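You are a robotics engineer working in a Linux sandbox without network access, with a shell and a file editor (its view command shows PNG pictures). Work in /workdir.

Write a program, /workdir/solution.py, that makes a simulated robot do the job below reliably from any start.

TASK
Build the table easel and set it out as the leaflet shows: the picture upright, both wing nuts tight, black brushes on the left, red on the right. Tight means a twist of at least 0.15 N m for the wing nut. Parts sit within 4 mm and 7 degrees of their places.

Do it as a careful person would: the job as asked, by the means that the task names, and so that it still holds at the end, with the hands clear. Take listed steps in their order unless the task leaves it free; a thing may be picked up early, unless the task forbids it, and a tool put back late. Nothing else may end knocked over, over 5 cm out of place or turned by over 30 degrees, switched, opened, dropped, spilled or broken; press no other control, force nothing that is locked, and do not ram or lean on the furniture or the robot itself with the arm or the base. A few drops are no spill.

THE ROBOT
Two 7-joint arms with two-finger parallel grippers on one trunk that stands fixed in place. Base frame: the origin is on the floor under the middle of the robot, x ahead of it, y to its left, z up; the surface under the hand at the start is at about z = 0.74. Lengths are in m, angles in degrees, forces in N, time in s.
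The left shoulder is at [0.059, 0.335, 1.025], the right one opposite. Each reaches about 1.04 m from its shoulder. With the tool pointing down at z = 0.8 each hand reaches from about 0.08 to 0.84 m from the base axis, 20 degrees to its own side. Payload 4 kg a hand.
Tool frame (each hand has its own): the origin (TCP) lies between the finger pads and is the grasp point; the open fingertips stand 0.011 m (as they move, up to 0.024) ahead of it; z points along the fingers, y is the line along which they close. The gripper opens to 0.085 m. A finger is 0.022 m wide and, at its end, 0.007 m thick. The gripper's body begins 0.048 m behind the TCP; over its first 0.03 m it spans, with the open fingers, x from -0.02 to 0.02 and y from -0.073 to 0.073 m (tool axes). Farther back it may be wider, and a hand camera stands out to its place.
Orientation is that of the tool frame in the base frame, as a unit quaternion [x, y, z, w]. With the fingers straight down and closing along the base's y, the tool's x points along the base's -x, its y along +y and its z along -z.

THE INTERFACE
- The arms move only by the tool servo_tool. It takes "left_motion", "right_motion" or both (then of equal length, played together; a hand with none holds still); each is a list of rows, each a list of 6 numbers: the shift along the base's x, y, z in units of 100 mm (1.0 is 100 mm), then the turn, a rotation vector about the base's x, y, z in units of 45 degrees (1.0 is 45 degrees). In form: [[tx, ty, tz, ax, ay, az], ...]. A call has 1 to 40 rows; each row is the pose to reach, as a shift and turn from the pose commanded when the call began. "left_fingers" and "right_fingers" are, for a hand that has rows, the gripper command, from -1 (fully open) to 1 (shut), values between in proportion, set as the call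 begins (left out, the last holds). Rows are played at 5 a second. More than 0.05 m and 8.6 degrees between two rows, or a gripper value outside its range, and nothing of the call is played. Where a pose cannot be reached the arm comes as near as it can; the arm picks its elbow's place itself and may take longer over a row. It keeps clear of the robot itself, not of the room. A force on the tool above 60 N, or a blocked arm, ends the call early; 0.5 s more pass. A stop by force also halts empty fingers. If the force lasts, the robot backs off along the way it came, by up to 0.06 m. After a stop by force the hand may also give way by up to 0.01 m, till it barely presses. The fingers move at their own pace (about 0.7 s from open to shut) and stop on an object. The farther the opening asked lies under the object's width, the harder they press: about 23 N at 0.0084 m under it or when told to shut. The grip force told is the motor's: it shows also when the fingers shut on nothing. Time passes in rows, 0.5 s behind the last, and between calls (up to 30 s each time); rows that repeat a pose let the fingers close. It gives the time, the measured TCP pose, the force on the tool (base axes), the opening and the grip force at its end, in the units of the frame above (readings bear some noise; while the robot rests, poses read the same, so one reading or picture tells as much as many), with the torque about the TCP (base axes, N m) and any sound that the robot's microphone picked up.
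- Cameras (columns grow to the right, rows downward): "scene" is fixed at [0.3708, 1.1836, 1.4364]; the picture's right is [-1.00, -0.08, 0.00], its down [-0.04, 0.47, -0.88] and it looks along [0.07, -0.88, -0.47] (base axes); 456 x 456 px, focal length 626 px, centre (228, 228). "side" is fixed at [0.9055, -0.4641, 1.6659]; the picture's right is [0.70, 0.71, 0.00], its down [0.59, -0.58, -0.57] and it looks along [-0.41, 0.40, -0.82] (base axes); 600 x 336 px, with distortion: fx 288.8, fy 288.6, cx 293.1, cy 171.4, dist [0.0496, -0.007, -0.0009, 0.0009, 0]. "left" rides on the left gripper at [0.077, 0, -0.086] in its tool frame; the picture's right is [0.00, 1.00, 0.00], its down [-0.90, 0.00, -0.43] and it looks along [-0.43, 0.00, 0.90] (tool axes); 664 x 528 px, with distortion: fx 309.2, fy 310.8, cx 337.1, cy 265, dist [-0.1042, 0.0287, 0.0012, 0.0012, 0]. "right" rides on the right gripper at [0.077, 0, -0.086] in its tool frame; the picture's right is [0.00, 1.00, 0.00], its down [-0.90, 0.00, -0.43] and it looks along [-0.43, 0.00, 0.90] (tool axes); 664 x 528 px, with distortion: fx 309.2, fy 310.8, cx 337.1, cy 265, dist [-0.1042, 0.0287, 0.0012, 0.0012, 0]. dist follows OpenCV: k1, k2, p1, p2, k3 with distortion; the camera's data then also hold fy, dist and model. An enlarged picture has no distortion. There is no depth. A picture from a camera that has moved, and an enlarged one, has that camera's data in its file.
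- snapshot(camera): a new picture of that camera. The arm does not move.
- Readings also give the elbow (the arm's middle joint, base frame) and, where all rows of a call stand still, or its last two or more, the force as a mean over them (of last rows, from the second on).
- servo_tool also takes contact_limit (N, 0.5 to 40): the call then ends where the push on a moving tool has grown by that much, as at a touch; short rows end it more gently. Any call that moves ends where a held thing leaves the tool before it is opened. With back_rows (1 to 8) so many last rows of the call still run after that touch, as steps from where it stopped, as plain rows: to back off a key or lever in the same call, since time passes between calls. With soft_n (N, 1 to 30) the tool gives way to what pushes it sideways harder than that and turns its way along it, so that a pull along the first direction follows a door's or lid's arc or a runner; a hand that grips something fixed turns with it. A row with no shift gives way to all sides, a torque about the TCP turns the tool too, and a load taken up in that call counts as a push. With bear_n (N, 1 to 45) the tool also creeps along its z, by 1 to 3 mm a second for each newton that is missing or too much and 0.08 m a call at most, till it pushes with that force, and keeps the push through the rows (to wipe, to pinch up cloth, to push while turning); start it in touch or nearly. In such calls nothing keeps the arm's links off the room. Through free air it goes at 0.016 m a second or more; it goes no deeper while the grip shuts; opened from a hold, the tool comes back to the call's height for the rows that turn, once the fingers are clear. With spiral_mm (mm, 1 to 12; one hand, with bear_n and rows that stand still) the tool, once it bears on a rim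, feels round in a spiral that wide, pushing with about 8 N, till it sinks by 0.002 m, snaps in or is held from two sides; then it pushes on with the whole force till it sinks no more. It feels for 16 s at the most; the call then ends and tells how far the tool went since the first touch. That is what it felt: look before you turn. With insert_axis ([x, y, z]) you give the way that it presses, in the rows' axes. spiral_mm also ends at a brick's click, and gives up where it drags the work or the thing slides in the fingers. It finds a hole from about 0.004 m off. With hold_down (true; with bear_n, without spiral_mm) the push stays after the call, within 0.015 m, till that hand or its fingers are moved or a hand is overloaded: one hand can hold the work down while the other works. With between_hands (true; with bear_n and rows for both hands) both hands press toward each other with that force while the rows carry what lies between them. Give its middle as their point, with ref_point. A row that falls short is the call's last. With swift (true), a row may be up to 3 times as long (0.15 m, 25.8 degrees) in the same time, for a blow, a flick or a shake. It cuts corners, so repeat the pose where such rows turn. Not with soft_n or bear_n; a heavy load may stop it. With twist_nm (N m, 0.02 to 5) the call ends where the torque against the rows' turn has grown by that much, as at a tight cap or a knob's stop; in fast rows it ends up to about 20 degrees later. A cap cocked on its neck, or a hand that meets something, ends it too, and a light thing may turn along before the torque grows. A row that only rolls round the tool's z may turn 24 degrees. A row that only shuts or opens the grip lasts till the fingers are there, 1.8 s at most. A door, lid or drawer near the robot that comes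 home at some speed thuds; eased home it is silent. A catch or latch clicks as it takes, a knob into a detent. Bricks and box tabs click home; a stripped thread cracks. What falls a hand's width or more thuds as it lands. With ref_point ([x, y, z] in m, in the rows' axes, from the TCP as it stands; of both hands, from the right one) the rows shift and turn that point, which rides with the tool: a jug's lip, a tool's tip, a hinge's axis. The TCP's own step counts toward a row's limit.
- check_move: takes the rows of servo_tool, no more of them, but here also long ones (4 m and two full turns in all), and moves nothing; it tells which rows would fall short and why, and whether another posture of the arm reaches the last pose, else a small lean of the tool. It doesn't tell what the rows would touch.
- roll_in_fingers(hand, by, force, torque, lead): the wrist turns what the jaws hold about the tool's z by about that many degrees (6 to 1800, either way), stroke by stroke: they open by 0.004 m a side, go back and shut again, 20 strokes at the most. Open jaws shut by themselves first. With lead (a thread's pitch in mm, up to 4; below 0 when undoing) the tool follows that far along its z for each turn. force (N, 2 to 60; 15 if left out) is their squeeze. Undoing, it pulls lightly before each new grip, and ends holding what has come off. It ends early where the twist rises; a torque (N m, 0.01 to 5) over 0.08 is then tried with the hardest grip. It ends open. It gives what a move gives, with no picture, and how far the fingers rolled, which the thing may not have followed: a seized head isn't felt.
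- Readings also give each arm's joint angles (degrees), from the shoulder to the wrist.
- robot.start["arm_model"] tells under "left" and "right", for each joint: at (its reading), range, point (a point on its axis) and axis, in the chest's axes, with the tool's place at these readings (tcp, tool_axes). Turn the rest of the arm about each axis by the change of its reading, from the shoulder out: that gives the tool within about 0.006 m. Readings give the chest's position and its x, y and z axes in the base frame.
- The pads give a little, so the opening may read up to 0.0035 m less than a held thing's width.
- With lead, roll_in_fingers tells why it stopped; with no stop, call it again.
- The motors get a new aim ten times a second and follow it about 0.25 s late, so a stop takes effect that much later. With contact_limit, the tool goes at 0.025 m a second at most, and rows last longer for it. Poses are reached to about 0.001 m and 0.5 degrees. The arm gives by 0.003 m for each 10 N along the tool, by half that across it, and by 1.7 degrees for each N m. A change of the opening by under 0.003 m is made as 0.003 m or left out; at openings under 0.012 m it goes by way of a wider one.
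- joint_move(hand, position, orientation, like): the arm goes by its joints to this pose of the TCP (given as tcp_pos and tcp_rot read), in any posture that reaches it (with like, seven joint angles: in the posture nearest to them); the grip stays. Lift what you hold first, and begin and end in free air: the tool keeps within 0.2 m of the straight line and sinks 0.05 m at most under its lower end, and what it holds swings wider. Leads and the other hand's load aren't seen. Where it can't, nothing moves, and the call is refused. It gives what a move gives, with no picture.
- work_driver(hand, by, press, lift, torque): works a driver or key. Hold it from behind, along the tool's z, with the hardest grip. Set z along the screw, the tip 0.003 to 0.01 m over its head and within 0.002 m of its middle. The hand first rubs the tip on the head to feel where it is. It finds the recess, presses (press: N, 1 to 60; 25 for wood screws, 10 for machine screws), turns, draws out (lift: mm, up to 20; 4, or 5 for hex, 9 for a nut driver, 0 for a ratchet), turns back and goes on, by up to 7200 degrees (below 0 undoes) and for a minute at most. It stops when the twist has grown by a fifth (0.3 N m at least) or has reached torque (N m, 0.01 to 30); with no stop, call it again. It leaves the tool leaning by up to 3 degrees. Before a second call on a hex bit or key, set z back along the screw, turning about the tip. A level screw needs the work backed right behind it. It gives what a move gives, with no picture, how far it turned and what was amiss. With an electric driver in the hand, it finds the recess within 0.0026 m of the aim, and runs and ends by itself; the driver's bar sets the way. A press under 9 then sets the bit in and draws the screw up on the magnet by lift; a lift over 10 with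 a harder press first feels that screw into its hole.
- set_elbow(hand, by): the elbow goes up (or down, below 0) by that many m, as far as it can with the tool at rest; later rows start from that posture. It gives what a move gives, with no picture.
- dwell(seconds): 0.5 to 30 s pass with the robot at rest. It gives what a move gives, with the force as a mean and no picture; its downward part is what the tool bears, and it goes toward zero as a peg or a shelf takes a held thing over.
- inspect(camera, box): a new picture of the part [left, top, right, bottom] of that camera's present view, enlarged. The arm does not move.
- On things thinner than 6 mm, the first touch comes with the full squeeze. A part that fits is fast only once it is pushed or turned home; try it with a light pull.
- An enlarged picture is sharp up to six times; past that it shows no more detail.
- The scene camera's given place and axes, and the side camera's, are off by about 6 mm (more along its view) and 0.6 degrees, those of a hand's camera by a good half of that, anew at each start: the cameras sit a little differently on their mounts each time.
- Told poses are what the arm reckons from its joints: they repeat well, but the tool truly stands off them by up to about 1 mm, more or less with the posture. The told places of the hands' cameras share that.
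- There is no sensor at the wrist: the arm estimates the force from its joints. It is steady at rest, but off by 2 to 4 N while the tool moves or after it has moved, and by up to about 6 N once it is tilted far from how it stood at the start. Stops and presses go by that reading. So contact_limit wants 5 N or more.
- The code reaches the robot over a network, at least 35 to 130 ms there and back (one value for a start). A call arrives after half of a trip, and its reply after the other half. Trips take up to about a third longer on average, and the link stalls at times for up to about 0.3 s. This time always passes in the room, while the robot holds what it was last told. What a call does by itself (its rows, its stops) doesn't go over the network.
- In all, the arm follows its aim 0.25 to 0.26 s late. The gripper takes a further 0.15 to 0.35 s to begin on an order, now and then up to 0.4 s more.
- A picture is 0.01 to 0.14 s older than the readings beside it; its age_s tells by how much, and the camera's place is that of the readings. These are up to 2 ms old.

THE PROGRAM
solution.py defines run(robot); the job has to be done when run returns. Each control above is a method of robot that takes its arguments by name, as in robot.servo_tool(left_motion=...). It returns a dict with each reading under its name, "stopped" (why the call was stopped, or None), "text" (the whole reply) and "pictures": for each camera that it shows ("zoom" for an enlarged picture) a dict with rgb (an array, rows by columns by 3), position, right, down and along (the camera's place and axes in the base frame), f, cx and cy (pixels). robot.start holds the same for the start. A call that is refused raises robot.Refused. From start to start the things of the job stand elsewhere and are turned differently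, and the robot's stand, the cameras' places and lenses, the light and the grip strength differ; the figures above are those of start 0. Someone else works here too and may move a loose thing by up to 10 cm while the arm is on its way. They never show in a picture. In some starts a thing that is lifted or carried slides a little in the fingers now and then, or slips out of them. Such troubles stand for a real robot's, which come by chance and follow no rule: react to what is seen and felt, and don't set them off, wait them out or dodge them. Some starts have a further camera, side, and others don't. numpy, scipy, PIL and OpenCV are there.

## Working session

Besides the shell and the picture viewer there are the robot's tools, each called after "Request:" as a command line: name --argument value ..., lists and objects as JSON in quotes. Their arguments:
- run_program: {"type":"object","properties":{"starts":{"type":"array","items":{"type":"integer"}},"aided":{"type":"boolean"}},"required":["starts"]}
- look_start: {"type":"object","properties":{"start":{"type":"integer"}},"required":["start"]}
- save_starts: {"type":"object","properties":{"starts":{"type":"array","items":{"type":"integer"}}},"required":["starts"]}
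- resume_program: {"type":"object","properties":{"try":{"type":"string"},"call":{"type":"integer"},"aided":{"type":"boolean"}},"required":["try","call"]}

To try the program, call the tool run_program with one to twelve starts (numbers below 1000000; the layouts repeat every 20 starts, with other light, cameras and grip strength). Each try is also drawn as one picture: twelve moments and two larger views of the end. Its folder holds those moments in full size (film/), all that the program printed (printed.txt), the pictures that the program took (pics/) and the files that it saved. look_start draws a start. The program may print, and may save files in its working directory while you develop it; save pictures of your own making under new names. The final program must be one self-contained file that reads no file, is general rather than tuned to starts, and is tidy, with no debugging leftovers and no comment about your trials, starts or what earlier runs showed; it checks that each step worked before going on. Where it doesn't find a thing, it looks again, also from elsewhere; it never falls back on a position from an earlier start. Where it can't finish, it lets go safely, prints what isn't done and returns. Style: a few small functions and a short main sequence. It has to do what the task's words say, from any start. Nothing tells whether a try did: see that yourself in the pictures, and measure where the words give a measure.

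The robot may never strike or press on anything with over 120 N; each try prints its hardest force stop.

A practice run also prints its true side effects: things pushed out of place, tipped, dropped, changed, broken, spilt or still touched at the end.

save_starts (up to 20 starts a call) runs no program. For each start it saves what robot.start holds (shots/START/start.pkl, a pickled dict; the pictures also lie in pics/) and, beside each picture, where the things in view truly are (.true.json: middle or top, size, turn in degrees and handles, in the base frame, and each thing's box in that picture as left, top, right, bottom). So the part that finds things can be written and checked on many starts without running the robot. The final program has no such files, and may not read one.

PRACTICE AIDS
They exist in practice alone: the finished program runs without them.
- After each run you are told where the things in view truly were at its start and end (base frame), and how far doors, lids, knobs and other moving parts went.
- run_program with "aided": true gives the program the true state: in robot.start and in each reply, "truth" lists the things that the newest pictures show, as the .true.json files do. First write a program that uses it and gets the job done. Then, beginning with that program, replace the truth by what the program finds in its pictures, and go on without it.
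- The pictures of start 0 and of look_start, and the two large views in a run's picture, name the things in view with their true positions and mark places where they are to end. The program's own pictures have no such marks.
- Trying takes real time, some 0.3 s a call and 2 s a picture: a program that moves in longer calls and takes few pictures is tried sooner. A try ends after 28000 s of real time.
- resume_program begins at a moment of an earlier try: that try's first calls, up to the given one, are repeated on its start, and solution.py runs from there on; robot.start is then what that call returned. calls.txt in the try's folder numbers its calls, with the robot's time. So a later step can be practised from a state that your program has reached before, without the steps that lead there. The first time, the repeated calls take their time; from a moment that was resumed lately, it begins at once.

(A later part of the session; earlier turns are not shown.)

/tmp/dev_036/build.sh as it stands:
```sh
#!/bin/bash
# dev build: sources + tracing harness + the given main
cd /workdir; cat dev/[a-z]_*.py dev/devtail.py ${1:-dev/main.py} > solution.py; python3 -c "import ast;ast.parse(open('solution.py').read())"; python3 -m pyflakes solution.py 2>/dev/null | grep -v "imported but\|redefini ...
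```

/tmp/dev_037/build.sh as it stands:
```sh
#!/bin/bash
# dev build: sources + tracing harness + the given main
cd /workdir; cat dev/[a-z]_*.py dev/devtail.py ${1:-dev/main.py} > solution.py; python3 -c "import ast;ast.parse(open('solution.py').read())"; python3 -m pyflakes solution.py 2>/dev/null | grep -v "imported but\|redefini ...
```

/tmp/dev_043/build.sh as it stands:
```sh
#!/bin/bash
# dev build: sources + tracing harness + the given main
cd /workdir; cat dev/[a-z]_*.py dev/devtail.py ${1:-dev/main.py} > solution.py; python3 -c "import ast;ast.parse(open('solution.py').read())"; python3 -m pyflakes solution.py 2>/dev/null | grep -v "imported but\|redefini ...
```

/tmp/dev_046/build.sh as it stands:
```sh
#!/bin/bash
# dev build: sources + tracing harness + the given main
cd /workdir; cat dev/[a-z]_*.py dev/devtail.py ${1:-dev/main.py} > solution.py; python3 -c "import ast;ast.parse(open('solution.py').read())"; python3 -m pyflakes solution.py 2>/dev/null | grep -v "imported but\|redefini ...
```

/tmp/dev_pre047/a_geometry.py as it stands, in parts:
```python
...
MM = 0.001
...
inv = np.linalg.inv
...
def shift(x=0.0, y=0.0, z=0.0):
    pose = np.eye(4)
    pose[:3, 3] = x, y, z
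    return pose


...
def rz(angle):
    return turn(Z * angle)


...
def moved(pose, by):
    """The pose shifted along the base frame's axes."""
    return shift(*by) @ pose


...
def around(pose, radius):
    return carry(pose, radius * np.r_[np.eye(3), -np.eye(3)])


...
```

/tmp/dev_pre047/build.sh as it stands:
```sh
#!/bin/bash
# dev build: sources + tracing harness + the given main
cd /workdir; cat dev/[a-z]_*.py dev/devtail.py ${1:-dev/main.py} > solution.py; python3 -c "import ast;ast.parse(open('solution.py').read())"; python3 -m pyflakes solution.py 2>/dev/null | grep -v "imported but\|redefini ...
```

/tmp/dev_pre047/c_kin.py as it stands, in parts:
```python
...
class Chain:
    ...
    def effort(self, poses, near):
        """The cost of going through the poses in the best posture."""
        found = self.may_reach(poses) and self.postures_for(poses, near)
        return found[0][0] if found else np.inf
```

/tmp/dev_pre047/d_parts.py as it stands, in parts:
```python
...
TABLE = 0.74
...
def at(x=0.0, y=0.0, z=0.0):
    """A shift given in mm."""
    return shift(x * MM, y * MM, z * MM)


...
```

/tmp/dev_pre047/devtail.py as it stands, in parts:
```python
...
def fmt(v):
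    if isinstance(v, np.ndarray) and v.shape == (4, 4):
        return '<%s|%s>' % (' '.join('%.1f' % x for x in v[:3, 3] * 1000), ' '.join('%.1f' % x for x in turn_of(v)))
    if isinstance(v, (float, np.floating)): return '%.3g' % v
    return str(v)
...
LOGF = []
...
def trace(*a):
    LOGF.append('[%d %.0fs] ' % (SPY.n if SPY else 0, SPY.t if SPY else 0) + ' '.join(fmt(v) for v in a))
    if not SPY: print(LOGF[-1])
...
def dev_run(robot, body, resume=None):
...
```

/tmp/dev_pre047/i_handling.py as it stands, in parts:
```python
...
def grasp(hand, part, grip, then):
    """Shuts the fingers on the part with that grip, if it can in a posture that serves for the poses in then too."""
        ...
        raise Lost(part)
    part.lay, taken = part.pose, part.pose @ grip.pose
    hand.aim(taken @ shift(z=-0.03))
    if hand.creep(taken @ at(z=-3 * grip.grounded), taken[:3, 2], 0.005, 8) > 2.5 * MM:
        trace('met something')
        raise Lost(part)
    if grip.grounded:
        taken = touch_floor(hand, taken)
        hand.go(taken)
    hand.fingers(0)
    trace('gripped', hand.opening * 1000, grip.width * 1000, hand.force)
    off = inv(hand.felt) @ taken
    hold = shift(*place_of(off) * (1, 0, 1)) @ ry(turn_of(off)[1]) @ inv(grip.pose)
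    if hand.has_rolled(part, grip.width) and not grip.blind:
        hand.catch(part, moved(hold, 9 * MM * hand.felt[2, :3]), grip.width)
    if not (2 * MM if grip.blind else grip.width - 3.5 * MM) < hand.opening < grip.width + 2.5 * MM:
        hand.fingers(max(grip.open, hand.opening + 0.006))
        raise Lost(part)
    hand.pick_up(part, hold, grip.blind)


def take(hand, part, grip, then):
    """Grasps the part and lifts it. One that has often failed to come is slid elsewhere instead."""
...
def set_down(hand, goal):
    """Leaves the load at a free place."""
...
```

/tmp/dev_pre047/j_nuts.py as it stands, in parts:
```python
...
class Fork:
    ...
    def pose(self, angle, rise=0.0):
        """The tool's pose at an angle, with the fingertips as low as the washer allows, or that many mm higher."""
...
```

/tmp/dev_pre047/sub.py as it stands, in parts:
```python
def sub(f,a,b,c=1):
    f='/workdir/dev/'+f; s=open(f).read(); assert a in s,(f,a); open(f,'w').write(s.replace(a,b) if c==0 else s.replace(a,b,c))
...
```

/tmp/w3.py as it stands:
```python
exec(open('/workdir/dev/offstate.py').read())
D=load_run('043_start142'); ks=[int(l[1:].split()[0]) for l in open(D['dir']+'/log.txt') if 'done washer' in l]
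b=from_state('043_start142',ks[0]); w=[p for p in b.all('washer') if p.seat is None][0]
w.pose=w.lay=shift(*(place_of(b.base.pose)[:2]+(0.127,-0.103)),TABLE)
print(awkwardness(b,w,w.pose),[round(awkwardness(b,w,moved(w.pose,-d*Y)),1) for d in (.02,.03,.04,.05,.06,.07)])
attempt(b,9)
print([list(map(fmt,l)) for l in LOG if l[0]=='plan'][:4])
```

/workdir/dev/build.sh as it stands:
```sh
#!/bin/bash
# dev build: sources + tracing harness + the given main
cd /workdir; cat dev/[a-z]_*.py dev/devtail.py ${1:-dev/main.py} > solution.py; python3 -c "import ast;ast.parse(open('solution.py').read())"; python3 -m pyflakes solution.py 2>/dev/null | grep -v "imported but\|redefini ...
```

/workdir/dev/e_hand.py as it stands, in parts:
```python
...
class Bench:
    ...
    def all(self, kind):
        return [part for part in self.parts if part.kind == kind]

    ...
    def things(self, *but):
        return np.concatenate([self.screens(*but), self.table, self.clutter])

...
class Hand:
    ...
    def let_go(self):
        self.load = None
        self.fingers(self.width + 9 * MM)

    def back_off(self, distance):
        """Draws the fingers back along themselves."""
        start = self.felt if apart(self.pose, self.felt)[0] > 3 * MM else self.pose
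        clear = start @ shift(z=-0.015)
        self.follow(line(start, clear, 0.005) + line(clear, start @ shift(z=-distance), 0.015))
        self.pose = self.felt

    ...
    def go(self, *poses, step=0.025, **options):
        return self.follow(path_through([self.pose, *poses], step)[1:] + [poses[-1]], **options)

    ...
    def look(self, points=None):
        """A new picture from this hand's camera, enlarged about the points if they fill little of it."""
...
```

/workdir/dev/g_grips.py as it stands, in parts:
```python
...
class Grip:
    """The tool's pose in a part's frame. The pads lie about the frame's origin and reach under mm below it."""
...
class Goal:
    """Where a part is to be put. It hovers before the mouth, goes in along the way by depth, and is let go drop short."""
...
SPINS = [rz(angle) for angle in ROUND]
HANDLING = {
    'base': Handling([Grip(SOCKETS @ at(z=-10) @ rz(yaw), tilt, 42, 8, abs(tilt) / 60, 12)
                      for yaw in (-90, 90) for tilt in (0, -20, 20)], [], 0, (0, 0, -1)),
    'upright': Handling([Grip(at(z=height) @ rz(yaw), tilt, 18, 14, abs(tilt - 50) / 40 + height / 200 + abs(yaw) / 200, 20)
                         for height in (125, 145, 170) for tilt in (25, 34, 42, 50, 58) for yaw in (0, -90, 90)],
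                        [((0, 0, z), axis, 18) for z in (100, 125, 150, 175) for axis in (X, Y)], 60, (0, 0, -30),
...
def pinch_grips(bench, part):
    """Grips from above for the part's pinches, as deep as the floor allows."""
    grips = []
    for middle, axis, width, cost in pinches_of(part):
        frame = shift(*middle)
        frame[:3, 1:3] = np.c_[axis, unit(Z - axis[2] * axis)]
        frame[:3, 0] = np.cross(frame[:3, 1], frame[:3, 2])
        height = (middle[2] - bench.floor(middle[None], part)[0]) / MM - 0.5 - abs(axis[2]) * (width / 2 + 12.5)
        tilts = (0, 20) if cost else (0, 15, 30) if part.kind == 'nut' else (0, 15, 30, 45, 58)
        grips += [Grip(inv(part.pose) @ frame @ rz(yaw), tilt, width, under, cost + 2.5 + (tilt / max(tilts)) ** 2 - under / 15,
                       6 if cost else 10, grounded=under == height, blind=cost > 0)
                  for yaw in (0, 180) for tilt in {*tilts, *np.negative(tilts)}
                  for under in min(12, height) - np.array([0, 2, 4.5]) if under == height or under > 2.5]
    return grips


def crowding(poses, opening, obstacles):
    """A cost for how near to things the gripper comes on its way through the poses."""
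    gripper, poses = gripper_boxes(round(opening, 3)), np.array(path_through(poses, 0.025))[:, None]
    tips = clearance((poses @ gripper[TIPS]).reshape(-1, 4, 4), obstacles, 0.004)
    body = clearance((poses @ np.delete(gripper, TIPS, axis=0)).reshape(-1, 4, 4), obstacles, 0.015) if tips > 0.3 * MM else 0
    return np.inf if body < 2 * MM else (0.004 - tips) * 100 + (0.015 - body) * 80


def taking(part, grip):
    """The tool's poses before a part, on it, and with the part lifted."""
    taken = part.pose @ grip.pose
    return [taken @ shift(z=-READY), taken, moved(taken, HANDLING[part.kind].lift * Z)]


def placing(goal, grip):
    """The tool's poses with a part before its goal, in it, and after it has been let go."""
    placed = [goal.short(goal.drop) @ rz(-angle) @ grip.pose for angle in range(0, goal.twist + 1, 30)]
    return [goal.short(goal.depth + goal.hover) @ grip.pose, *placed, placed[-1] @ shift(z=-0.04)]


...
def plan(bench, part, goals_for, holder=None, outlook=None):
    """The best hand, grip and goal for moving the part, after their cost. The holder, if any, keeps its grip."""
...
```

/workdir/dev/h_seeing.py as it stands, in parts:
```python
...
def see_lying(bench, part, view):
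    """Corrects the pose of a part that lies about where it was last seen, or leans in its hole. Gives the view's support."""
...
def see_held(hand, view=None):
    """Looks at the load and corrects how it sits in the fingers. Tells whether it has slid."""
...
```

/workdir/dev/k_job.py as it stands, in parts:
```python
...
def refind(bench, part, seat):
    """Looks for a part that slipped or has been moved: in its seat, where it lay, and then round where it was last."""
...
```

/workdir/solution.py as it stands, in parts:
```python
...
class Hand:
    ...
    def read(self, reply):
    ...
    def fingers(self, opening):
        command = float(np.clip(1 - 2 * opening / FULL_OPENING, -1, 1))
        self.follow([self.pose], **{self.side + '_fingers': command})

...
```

```bash
cd /workdir; grep -v "creep\|recognise\|rectangle" runs/049_start142/log.txt | cut -c1-200 | sed -n 8,75p; grep -n "force" runs/049_start142/log.txt | cut -c1-250
```

```text
[633 1020s]   group washer 1 inf <-0.1 -0.3 0.0|0.0 -0.0 -0.0> 1
[638 1028s] floor 4 [ 0.29 -0.5  -0.99] [-2.1  0.6  8.7]
[640 1031s] gripped 0 18 [-0.8  0.2  5.2]
[643 1034s]   group washer 1 inf <0.2 -6.7 0.1|0.0 -0.0 -15.0> 1
[646 1037s]   group washer 1 inf <-0.3 -0.2 0.0|0.0 -0.0 -0.0> 1
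[650 1044s] floor 4 [-0.13 -0.16 -0.9 ] [-1.5 -0.8  9.6]
[652 1047s] gripped 0 18 [-1.3  0.5 10.6]
[655 1050s]   group washer 1 inf <-0.3 -4.7 0.1|0.0 -0.0 -15.0> 1
[658 1053s]   group washer 1 inf <0.2 0.1 0.1|-0.0 -0.0 -0.0> 1
[663 1061s] floor 4 [ 0.56  0.32 -1.4 ] [-1.4 -0.7  6.5]
[665 1063s]   * servo_tool stops so far: 1, the hardest at 81 N / stopped in row 1 (right hand): the force on the tool passed its limit at 81 N (the readings are from after the stop); the commanded po
[665 1063s] gripped 0 18 [ 0.1 -0.5 -0.7]
[666 1065s]   * servo_tool stops so far: 1, the hardest at 81 N
[667 1066s]   * servo_tool stops so far: 1, the hardest at 81 N
[668 1066s]   group washer 1 inf <0.3 -0.6 0.1|0.0 0.0 -0.0> 0.115
[669 1068s]   * servo_tool stops so far: 1, the hardest at 81 N
[670 1071s]   * servo_tool stops so far: 1, the hardest at 81 N
[671 1071s]   group washer 1 inf <2.2 -0.5 0.1|-0.0 0.0 -0.0> 0.154
[672 1072s]   * servo_tool stops so far: 1, the hardest at 81 N
[673 1073s]   * servo_tool stops so far: 1, the hardest at 81 N
[675 1077s]   * joint_move stops so far: 1, the hardest at 81 N
[676 1080s]   * joint_move stops so far: 1, the hardest at 81 N
[677 1083s]   * joint_move stops so far: 1, the hardest at 81 N
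[678 1086s]   * joint_move stops so far: 1, the hardest at 81 N
[679 1087s]   * servo_tool stops so far: 1, the hardest at 81 N
[680 1088s]   * servo_tool stops so far: 1, the hardest at 81 N
[682 1091s]   * servo_tool stops so far: 1, the hardest at 81 N
[683 1094s]   * joint_move stops so far: 1, the hardest at 81 N
[684 1097s]   * joint_move stops so far: 1, the hardest at 81 N
[685 1100s]   * joint_move stops so far: 1, the hardest at 81 N
[686 1103s]   * joint_move stops so far: 1, the hardest at 81 N
[687 1104s]   * servo_tool stops so far: 1, the hardest at 81 N
[688 1105s]   * servo_tool stops so far: 1, the hardest at 81 N
[689 1105s]   group washer 1 inf <0.2 0.0 0.1|0.0 -0.0 -0.0> 1
[690 1107s]   * servo_tool stops so far: 1, the hardest at 81 N
[691 1108s]   * servo_tool stops so far: 1, the hardest at 81 N
[692 1110s]   * servo_tool stops so far: 1, the hardest at 81 N
[693 1112s]   * servo_tool stops so far: 1, the hardest at 81 N
[693 1112s] floor 4 [ 0.14  0.29 -0.52] [-0.4  0.   8.7]
[694 1113s]   * servo_tool stops so far: 1, the hardest at 81 N
[695 1115s]   * servo_tool stops so far: 1, the hardest at 81 N
[695 1115s] gripped 0 18 [-0.7 -1.1 10.5]
[696 1118s]   * servo_tool stops so far: 1, the hardest at 81 N
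[697 1119s]   * servo_tool stops so far: 1, the hardest at 81 N
[698 1119s]   group washer 1 inf <0.2 4.6 0.1|0.0 -0.0 -0.0> 1
[699 1120s]   * servo_tool stops so far: 1, the hardest at 81 N
[700 1123s]   * joint_move stops so far: 1, the hardest at 81 N
[701 1124s]   * servo_tool stops so far: 1, the hardest at 81 N
[702 1125s]   * servo_tool stops so far: 1, the hardest at 81 N
[703 1125s]   group washer 1 inf <0.3 0.0 0.1|-0.0 -0.0 -0.0> 1
[704 1127s]   * servo_tool stops so far: 1, the hardest at 81 N
[705 1128s]   * servo_tool stops so far: 1, the hardest at 81 N
[706 1129s]   * servo_tool stops so far: 1, the hardest at 81 N
[707 1132s]   * servo_tool stops so far: 1, the hardest at 81 N
[708 1133s]   * servo_tool stops so far: 1, the hardest at 81 N
[708 1133s] floor 4 [ 0.29  0.4  -0.62] [-2.3 -0.9  8.2]
[709 1134s]   * servo_tool stops so far: 1, the hardest at 81 N
[710 1136s]   * servo_tool stops so far: 1, the hardest at 81 N
[710 1136s] gripped 16.4 18 [-1.4 -0.3  1.2]
[711 1137s]   * servo_tool stops so far: 1, the hardest at 81 N
[712 1137s] held washer <-0.4 -0.2 -0.3|0.0 -0.1 -0.0> 0.979
[713 1139s]   * servo_tool stops so far: 1, the hardest at 81 N
[714 1140s]   * servo_tool stops so far: 1, the hardest at 81 N
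[715 1142s]   * servo_tool stops so far: 1, the hardest at 81 N
[716 1142s]   group washer 1 inf <0.4 -0.4 0.2|-0.0 -0.0 -0.0> 1
[717 1143s]   * servo_tool stops so far: 1, the hardest at 81 N
[718 1145s]   * servo_tool stops so far: 1, the hardest at 81 N
[719 1145s]   group washer 1 inf <-0.2 -0.3 0.0|-0.0 -0.0 -0.0> 1
23:[665 1063s]   * servo_tool stops so far: 1, the hardest at 81 N / stopped in row 1 (right hand): the force on the tool passed its limit at 81 N (the readings are from after the stop); the commanded pose is now the measured one
155:[777 1217s]   * servo_tool stops so far: 2, the hardest at 81 N / stopped in row 1 (right hand): the force on the tool passed its limit at 60 N (the readings are from after the stop); the commanded pose is now the measured one
```

```bash
cd /workdir; cat > dev/main_t.py <<'EOF'
def body(bench):
    try:
        w=[p for p in bench.all('washer') if p.seat is None][0]; hand=bench.hands['right']
        spot=shift(0.395,-0.21,TABLE)
        _,hand,grip,goal=plan(bench,w,lambda grip:[Goal(spot@s@at(z=4),turned=spot@s) for s in SPINS if grip in HANDLING["washer"].grips])
        take(hand,w,grip,placing(goal,grip)); set_down(hand,goal)
        real=hand.fingers
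        for tilt in (45,30,58,15):
          for rep in range(6):
            slow=rep%2
            if see_lying(bench,w,hand.look(around(w.pose,.03)))<.8: bench.parts.remove(w); refind(bench,w,None)
            w.pose=w.lay=shift(*w.pose[:2,3],TABLE); w.failed=[]
            if rep==0:
                G=[Grip(at(z=1)@rz(y),t,18,.5,0,10,grounded=True) for y in range(0,360,30) for t in (tilt,-tilt)]
                C=[crowding(taking(w,g)[:2],g.open,bench.things(w))+hand.chain.effort(taking(w,g),hand.joints) for g in G]; g=G[np.argmin(C)]
                if not np.isfinite(min(C)): print(tilt,'none'); break
            def f(o):
                if o==0 and slow:
                    for s in (22,18.5,15): real(s*MM)
                    print('  at',round(hand.opening*1000,1),end=' ')
                real(o)
            hand.fingers=f; p0=w.pose; n=len(LOGF)
            try:
                grasp(hand,w,g,[]); down=hand.pose; hand.go(moved(down,.02*Z),step=.008); o=hand.opening; see_held(hand); r='OK %.1f %s'%(o*1000,fmt(inv(g.pose@hand.hold)))
                hand.go(moved(down,1.5*MM*Z),step=.004); hand.let_go(); w.pose=p0
            except Trouble as e: r='miss '+str(e)[:20]; hand.load=None; w.pose=p0
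            hand.back_off(.05); print(tilt,slow,r,'|',[l.split('floor')[1][:22] for l in LOGF[n:] if '] floor' in l],'SPIKE'*any('passed its limit' in l for l in LOGF[n:]))
    except Trouble as trouble:
        print('Stopped:', trouble); trace('STOPPED', trouble)
def run(robot): dev_run(robot, body, RESUME)
RESUME=('043_start142',602)
EOF
bash dev/build.sh dev/main_t.py
```

```text
(no output)
```

Request:
resume_program --try "043_start142" --call 602

```text
start 142: the program ran to its end; ended at 1515 s after 418 calls; force stops 0; side effects: none; picture: runs/050_start142/film.png
truly, at the start (base frame, m): easel base middle [0.61, -0.091, 0.77], turned -89.0 degrees; easel upright middle [0.695, 0.259, 0.859], turned -91.0 degrees; ledge peg middle [0.534, -0.315, 0.761], turned -90.0 degrees; steel washer middle [0.53, -0.415, 0.756], turned -90.0 degrees; blue water pot middle [0.794, -0.44, 0.761], turned 78.0 degrees; easel upright middle [0.693, 0.139, 0.859], turned -91.0 degrees; ledge peg middle [0.534, -0.365, 0.761], turned -90.0 degrees; steel washer middle [0.53, -0.465, 0.756], turned -90.0 degrees; blue water pot middle [0.412, -0.382, 0.761], turned -49.0 degrees; easel ledge middle [0.586, 0.2, 0.757], turned -91.0 degrees; painted landscape block middle [0.641, 0.2, 0.798], turned -91.0 degrees; easel clamp bar middle [0.521, 0.201, 0.758], turned -91.0 degrees; easel head rail middle [0.458, 0.202, 0.758], turned -91.0 degrees; four well china palette middle [0.591, -0.39, 0.754], turned -90.0 degrees; black mop paintbrush middle [0.708, -0.315, 0.83], turned -90.0 degrees; black mop paintbrush middle [0.708, -0.415, 0.83], turned -90.0 degrees
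truly, at the end (base frame, m): easel base middle [0.572, -0.094, 0.77], turned -88.0 degrees; easel upright middle [0.649, -0.151, 0.875], turned -88.0 degrees; blue water pot middle [0.794, -0.44, 0.761], turned 78.0 degrees; easel upright middle [0.644, -0.031, 0.875], turned -88.0 degrees; ledge peg middle [0.627, -0.032, 0.815], turned -96.0 degrees; steel washer middle [0.396, -0.207, 0.741], turned -70.0 degrees; blue water pot middle [0.412, -0.382, 0.761], turned -49.0 degrees; easel ledge middle [0.631, -0.091, 0.833], turned -88.0 degrees; painted landscape block middle [0.635, -0.092, 0.891], turned -88.0 degrees; easel clamp bar middle [0.655, -0.09, 0.944], turned -87.0 degrees; easel head rail middle [0.668, -0.09, 0.97], turned -88.0 degrees; four well china palette middle [0.591, -0.39, 0.754], turned -90.0 degrees; black mop paintbrush middle [0.708, -0.315, 0.83], turned -90.0 degrees; black mop paintbrush middle [0.708, -0.415, 0.83], turned -90.0 degrees; red sable paintbrush middle [0.708, -0.365, 0.826], turned -90.0 degrees; red sable paintbrush middle [0.708, -0.465, 0.826], turned -90.0 degrees
45 0 OK 16.8 <0.0 -0.2 0.5|-0.2 -0.1 0.0> | [' 4 [ 0.96 -0.44 -1.3 ]'] 
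  at 16.8 45 1 OK 16.8 <0.2 -0.4 0.5|0.0 0.0 0.0> | [' 4 [ 0.5  -1.21 -1.11]'] 
45 0 OK 16.8 <0.3 -0.7 0.4|-0.1 -0.0 0.0> | [' 4 [ 0.66 -0.99 -1.06]'] 
  at 16.4 45 1 OK 16.4 <0.3 -0.5 0.3|0.1 0.0 -0.0> | [' 4 [ 1.25 -0.52 -1.05]'] 
45 0 OK 16.4 <0.3 -0.4 0.2|0.1 0.0 -0.0> | [' 4 [ 0.91 -1.02 -0.55]'] 
  at 16.4 45 1 OK 16.4 <0.3 -0.5 0.6|-0.0 0.0 0.0> | [' 4 [ 1.56 -0.57 -1.09]'] 
30 0 miss the washer is not wh | [' 4 [ 0.81 -0.06 -1.35]'] 
  at 16.8 30 1 OK 16.8 <-0.2 0.3 0.4|0.2 0.2 0.0> | [' 4 [ 0.73 -0.1  -1.23]'] 
30 0 OK 16.8 <-0.2 0.3 0.5|0.1 0.1 0.0> | [' 4 [ 0.71  0.4  -0.81]'] 
  at 16.4 30 1 OK 16.4 <-0.2 0.2 0.1|0.1 0.1 0.0> | [' 4 [ 0.91 -0.8  -0.77]'] 
30 0 OK 16.4 <-0.4 0.4 0.2|0.1 0.1 0.0> | [' 4 [ 0.76  0.44 -0.76]'] 
  at 16.4 30 1 OK 16.4 <-0.2 0.3 0.4|0.2 0.3 0.0> | [' 4 [ 0.36 -0.26 -0.85]'] 
58 0 OK 17.2 <-0.2 0.1 0.3|0.0 0.0 0.0> | [' 4 [ 0.67 -0.65 -1.07]'] 
  at 16.8 58 1 OK 16.8 <0.1 -0.5 0.2|-0.4 -0.2 0.0> | [' 4 [ 0.57 -1.41 -0.95]'] 
58 0 OK 16.8 <0.3 -0.7 0.4|-0.1 -0.0 0.0> | [' 4 [ 0.87 -1.31 -1.01]'] 
  at 16.8 58 1 OK 16.8 <0.2 -0.6 -0.1|0.2 0.2 0.0> | [' 4 [ 0.42 -1.19 -1.05]'] 
58 0 OK 16.8 <0.1 -0.2 0.1|-0.4 -0.2 0.0> | [' 4 [ 0.84 -0.8  -0.78]'] 
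  at 16.8 58 1 OK 16.8 <0.2 -0.4 0.3|-0.2 -0.1 0.0> | [' 4 [ 0.78 -1.66 -1.27]'] 
15 0 miss the washer is not wh | [' 4 [-0.53  0.23 -0.86]'] 
  at 16.4 15 1 OK 16.4 <-0.1 -0.0 0.3|-0.0 0.4 -0.0> | [' 4 [ 0.42 -0.48 -0.74]'] 
15 0 OK 16.4 <-0.5 0.0 0.5|0.0 0.2 0.0> | [' 4 [ 0.36  0.05 -1.16]'] 
  at 16.4 15 1 OK 16.4 <0.1 -0.0 0.3|-0.0 -0.2 -0.0> | [' 4 [ 0.35  0.23 -0.85]'] 
15 0 OK 16.4 <-0.6 0.0 0.4|0.0 0.2 0.0> | [' 4 [-0.37  0.15 -1.01]'] 
  at 16.4 15 1 OK 16.4 <0.1 0.0 0.6|-0.0 0.1 0.0> | [' 4 [ 0.85  0.6  -1.31]'] 
[1020 1515s] real 444 cpu 12.5
```

```bash
cd /workdir; cat > /tmp/e7.py <<'EOF'
exec(open('/workdir/dev/sub.py').read())
sub('g_grips.py','''        grips += [Grip(inv(part.pose) @ frame @ rz(yaw), tilt, width, under, cost + 2.5 + (tilt / max(tilts)) ** 2 - under / 15,
                       6 if cost else 10, grounded=under == height, blind=cost > 0)
                  for yaw in (0, 180) for tilt in {*tilts, *np.negative(tilts)}
''','''        flaws = {tilt: ((abs(tilt) - 45) / 30 if part.kind == 'washer' else tilt / max(tilts)) ** 2
                 for tilt in {*tilts, *np.negative(tilts)}}
        grips += [Grip(inv(part.pose) @ frame @ rz(yaw), tilt, width, under, cost + 2.5 + flaw - under / 15,
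                       6 if cost else 10, grounded=under == height, blind=cost > 0)
                  for yaw in (0, 180) for tilt, flaw in flaws.items()
''')
sub('g_grips.py','''    """Grips from above for the part's pinches, as deep as the floor allows."""''','''    """Grips from above for the part's pinches, as deep as the floor allows. A washer is best taken with the pads' corners."""''')
sub('i_handling.py','''        hand.go(taken)
    hand.fingers(0)
''','''        hand.go(taken)
        for opening in (22, 18.5, 15) if part.kind == 'washer' else ():     # in steps, lest a finger ride over it
            hand.fingers(opening * MM)
    hand.fingers(0)
''')
EOF
python3 /tmp/e7.py; bash dev/final.sh /workdir/solution.py; python3 dev/lint.py solution.py; (python3 dev/offsim.py 2 9 > /tmp/o1.txt 2>&1 &); python3 /tmp/w3.py | tail -2 | cut -c1-120;  python3 dev/droptest.py 0 6 washer 2>&1 | cut -c1-200; sleep 45; cut -c1-400 /tmp/o1.txt; grep -n "trace\|checkpoint\|pickle\|open(" solution.py; md5sum solution.py; cp solution.py /tmp/solution_051.py; rm -rf /tmp/dev_051; cp -r dev /tmp/dev_051
```

```text
unused top ['run']
unused methods []
unused attrs set()
unused in plan_rest {'hand'}
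unused in plan_release {'grip'}
longest [(25, 'recognise'), (26, 'plan'), (26, 'refine'), (27, 'see_easel'), (28, 'put_in'), (32, 'grasp')] wide []
ok cpu 14 PUSH was r5.2 ['the washer is not where it was']
[['plan', 'washer', 'inf', '0'], ['plan', 'washer', 'inf', '0'], ['plan', 'washer', 'inf', '0'], ['plan', 'washer', 'inf
0 L17 washer rest 0 w 0.0 <549.2 -361.9 746.0|0.0 0.0 -31.4> ok cpu 1 was r4.3 []
1 L9 washer rest 0 w 0.5 <594.2 -191.4 746.0|0.0 0.0 9.9> ok cpu 1 was r4.8 []
2 L16 washer rest 0 w 0.0 <384.0 -330.7 762.0|0.0 0.0 19.9> ok cpu 1 was r4.5 []
3 L16 washer rest 0 w 0.5 <398.6 -173.6 758.4|-0.0 -0.0 -94.4> ok cpu 2 was l8.6 []
4 L14 washer rest 0 w 1.0 <583.3 14.8 740.0|0.0 0.0 -71.3> ok cpu 10 PUSH was r5.6 ['the washer is not where it was']
5 L13 washer rest 0 w 0.0 <342.6 -330.9 746.0|0.0 0.0 147.1> ok cpu 4 PUSH was r4.9 ['the washer is not where it was']
2 cpu 68 sim 1160 swing 155 calls 782 pull [-42.  -0.] upr l2.7 upr l1.4 peg r3.9 hold left3.1+6 peg r2.4 hold left1.9+6 led l5.0 pic l0.9 cla l1.8 hea l1.6 was r1.1 was r1.4 nut r8.9 nut r3.5 fork r20 fork r20 nut r10.5 nut r2.3 fork r12 fork r12 pal r0.9 pot r0.8 pot r2.8 bru r1.8 bru r2.0 bru r1.1 bru r0.5
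45271778e007e6f45d5496dcd2588e2b  solution.py
```

```bash
cd /workdir; md5sum solution.py; wc -l solution.py; python3 dev/lint.py solution.py; tail -5 /tmp/o1.txt; ps aux | grep python | head
```

```text
45271778e007e6f45d5496dcd2588e2b  solution.py
2780 solution.py
unused top ['run']
unused methods []
unused attrs set()
unused in plan_rest {'hand'}
unused in plan_release {'grip'}
longest [(25, 'recognise'), (26, 'plan'), (26, 'refine'), (27, 'see_easel'), (28, 'put_in'), (32, 'grasp')] wide []
2 cpu 68 sim 1160 swing 155 calls 782 pull [-42.  -0.] upr l2.7 upr l1.4 peg r3.9 hold left3.1+6 peg r2.4 hold left1.9+6 led l5.0 pic l0.9 cla l1.8 hea l1.6 was r1.1 was r1.4 nut r8.9 nut r3.5 fork r20 fork r20 nut r10.5 nut r2.3 fork r12 fork r12 pal r0.9 pot r0.8 pot r2.8 bru r1.8 bru r2.0 bru r1.1 bru r0.5
agent     6685  0.0  0.0   4320  2640 ?        S    01:50   0:00 grep python
```

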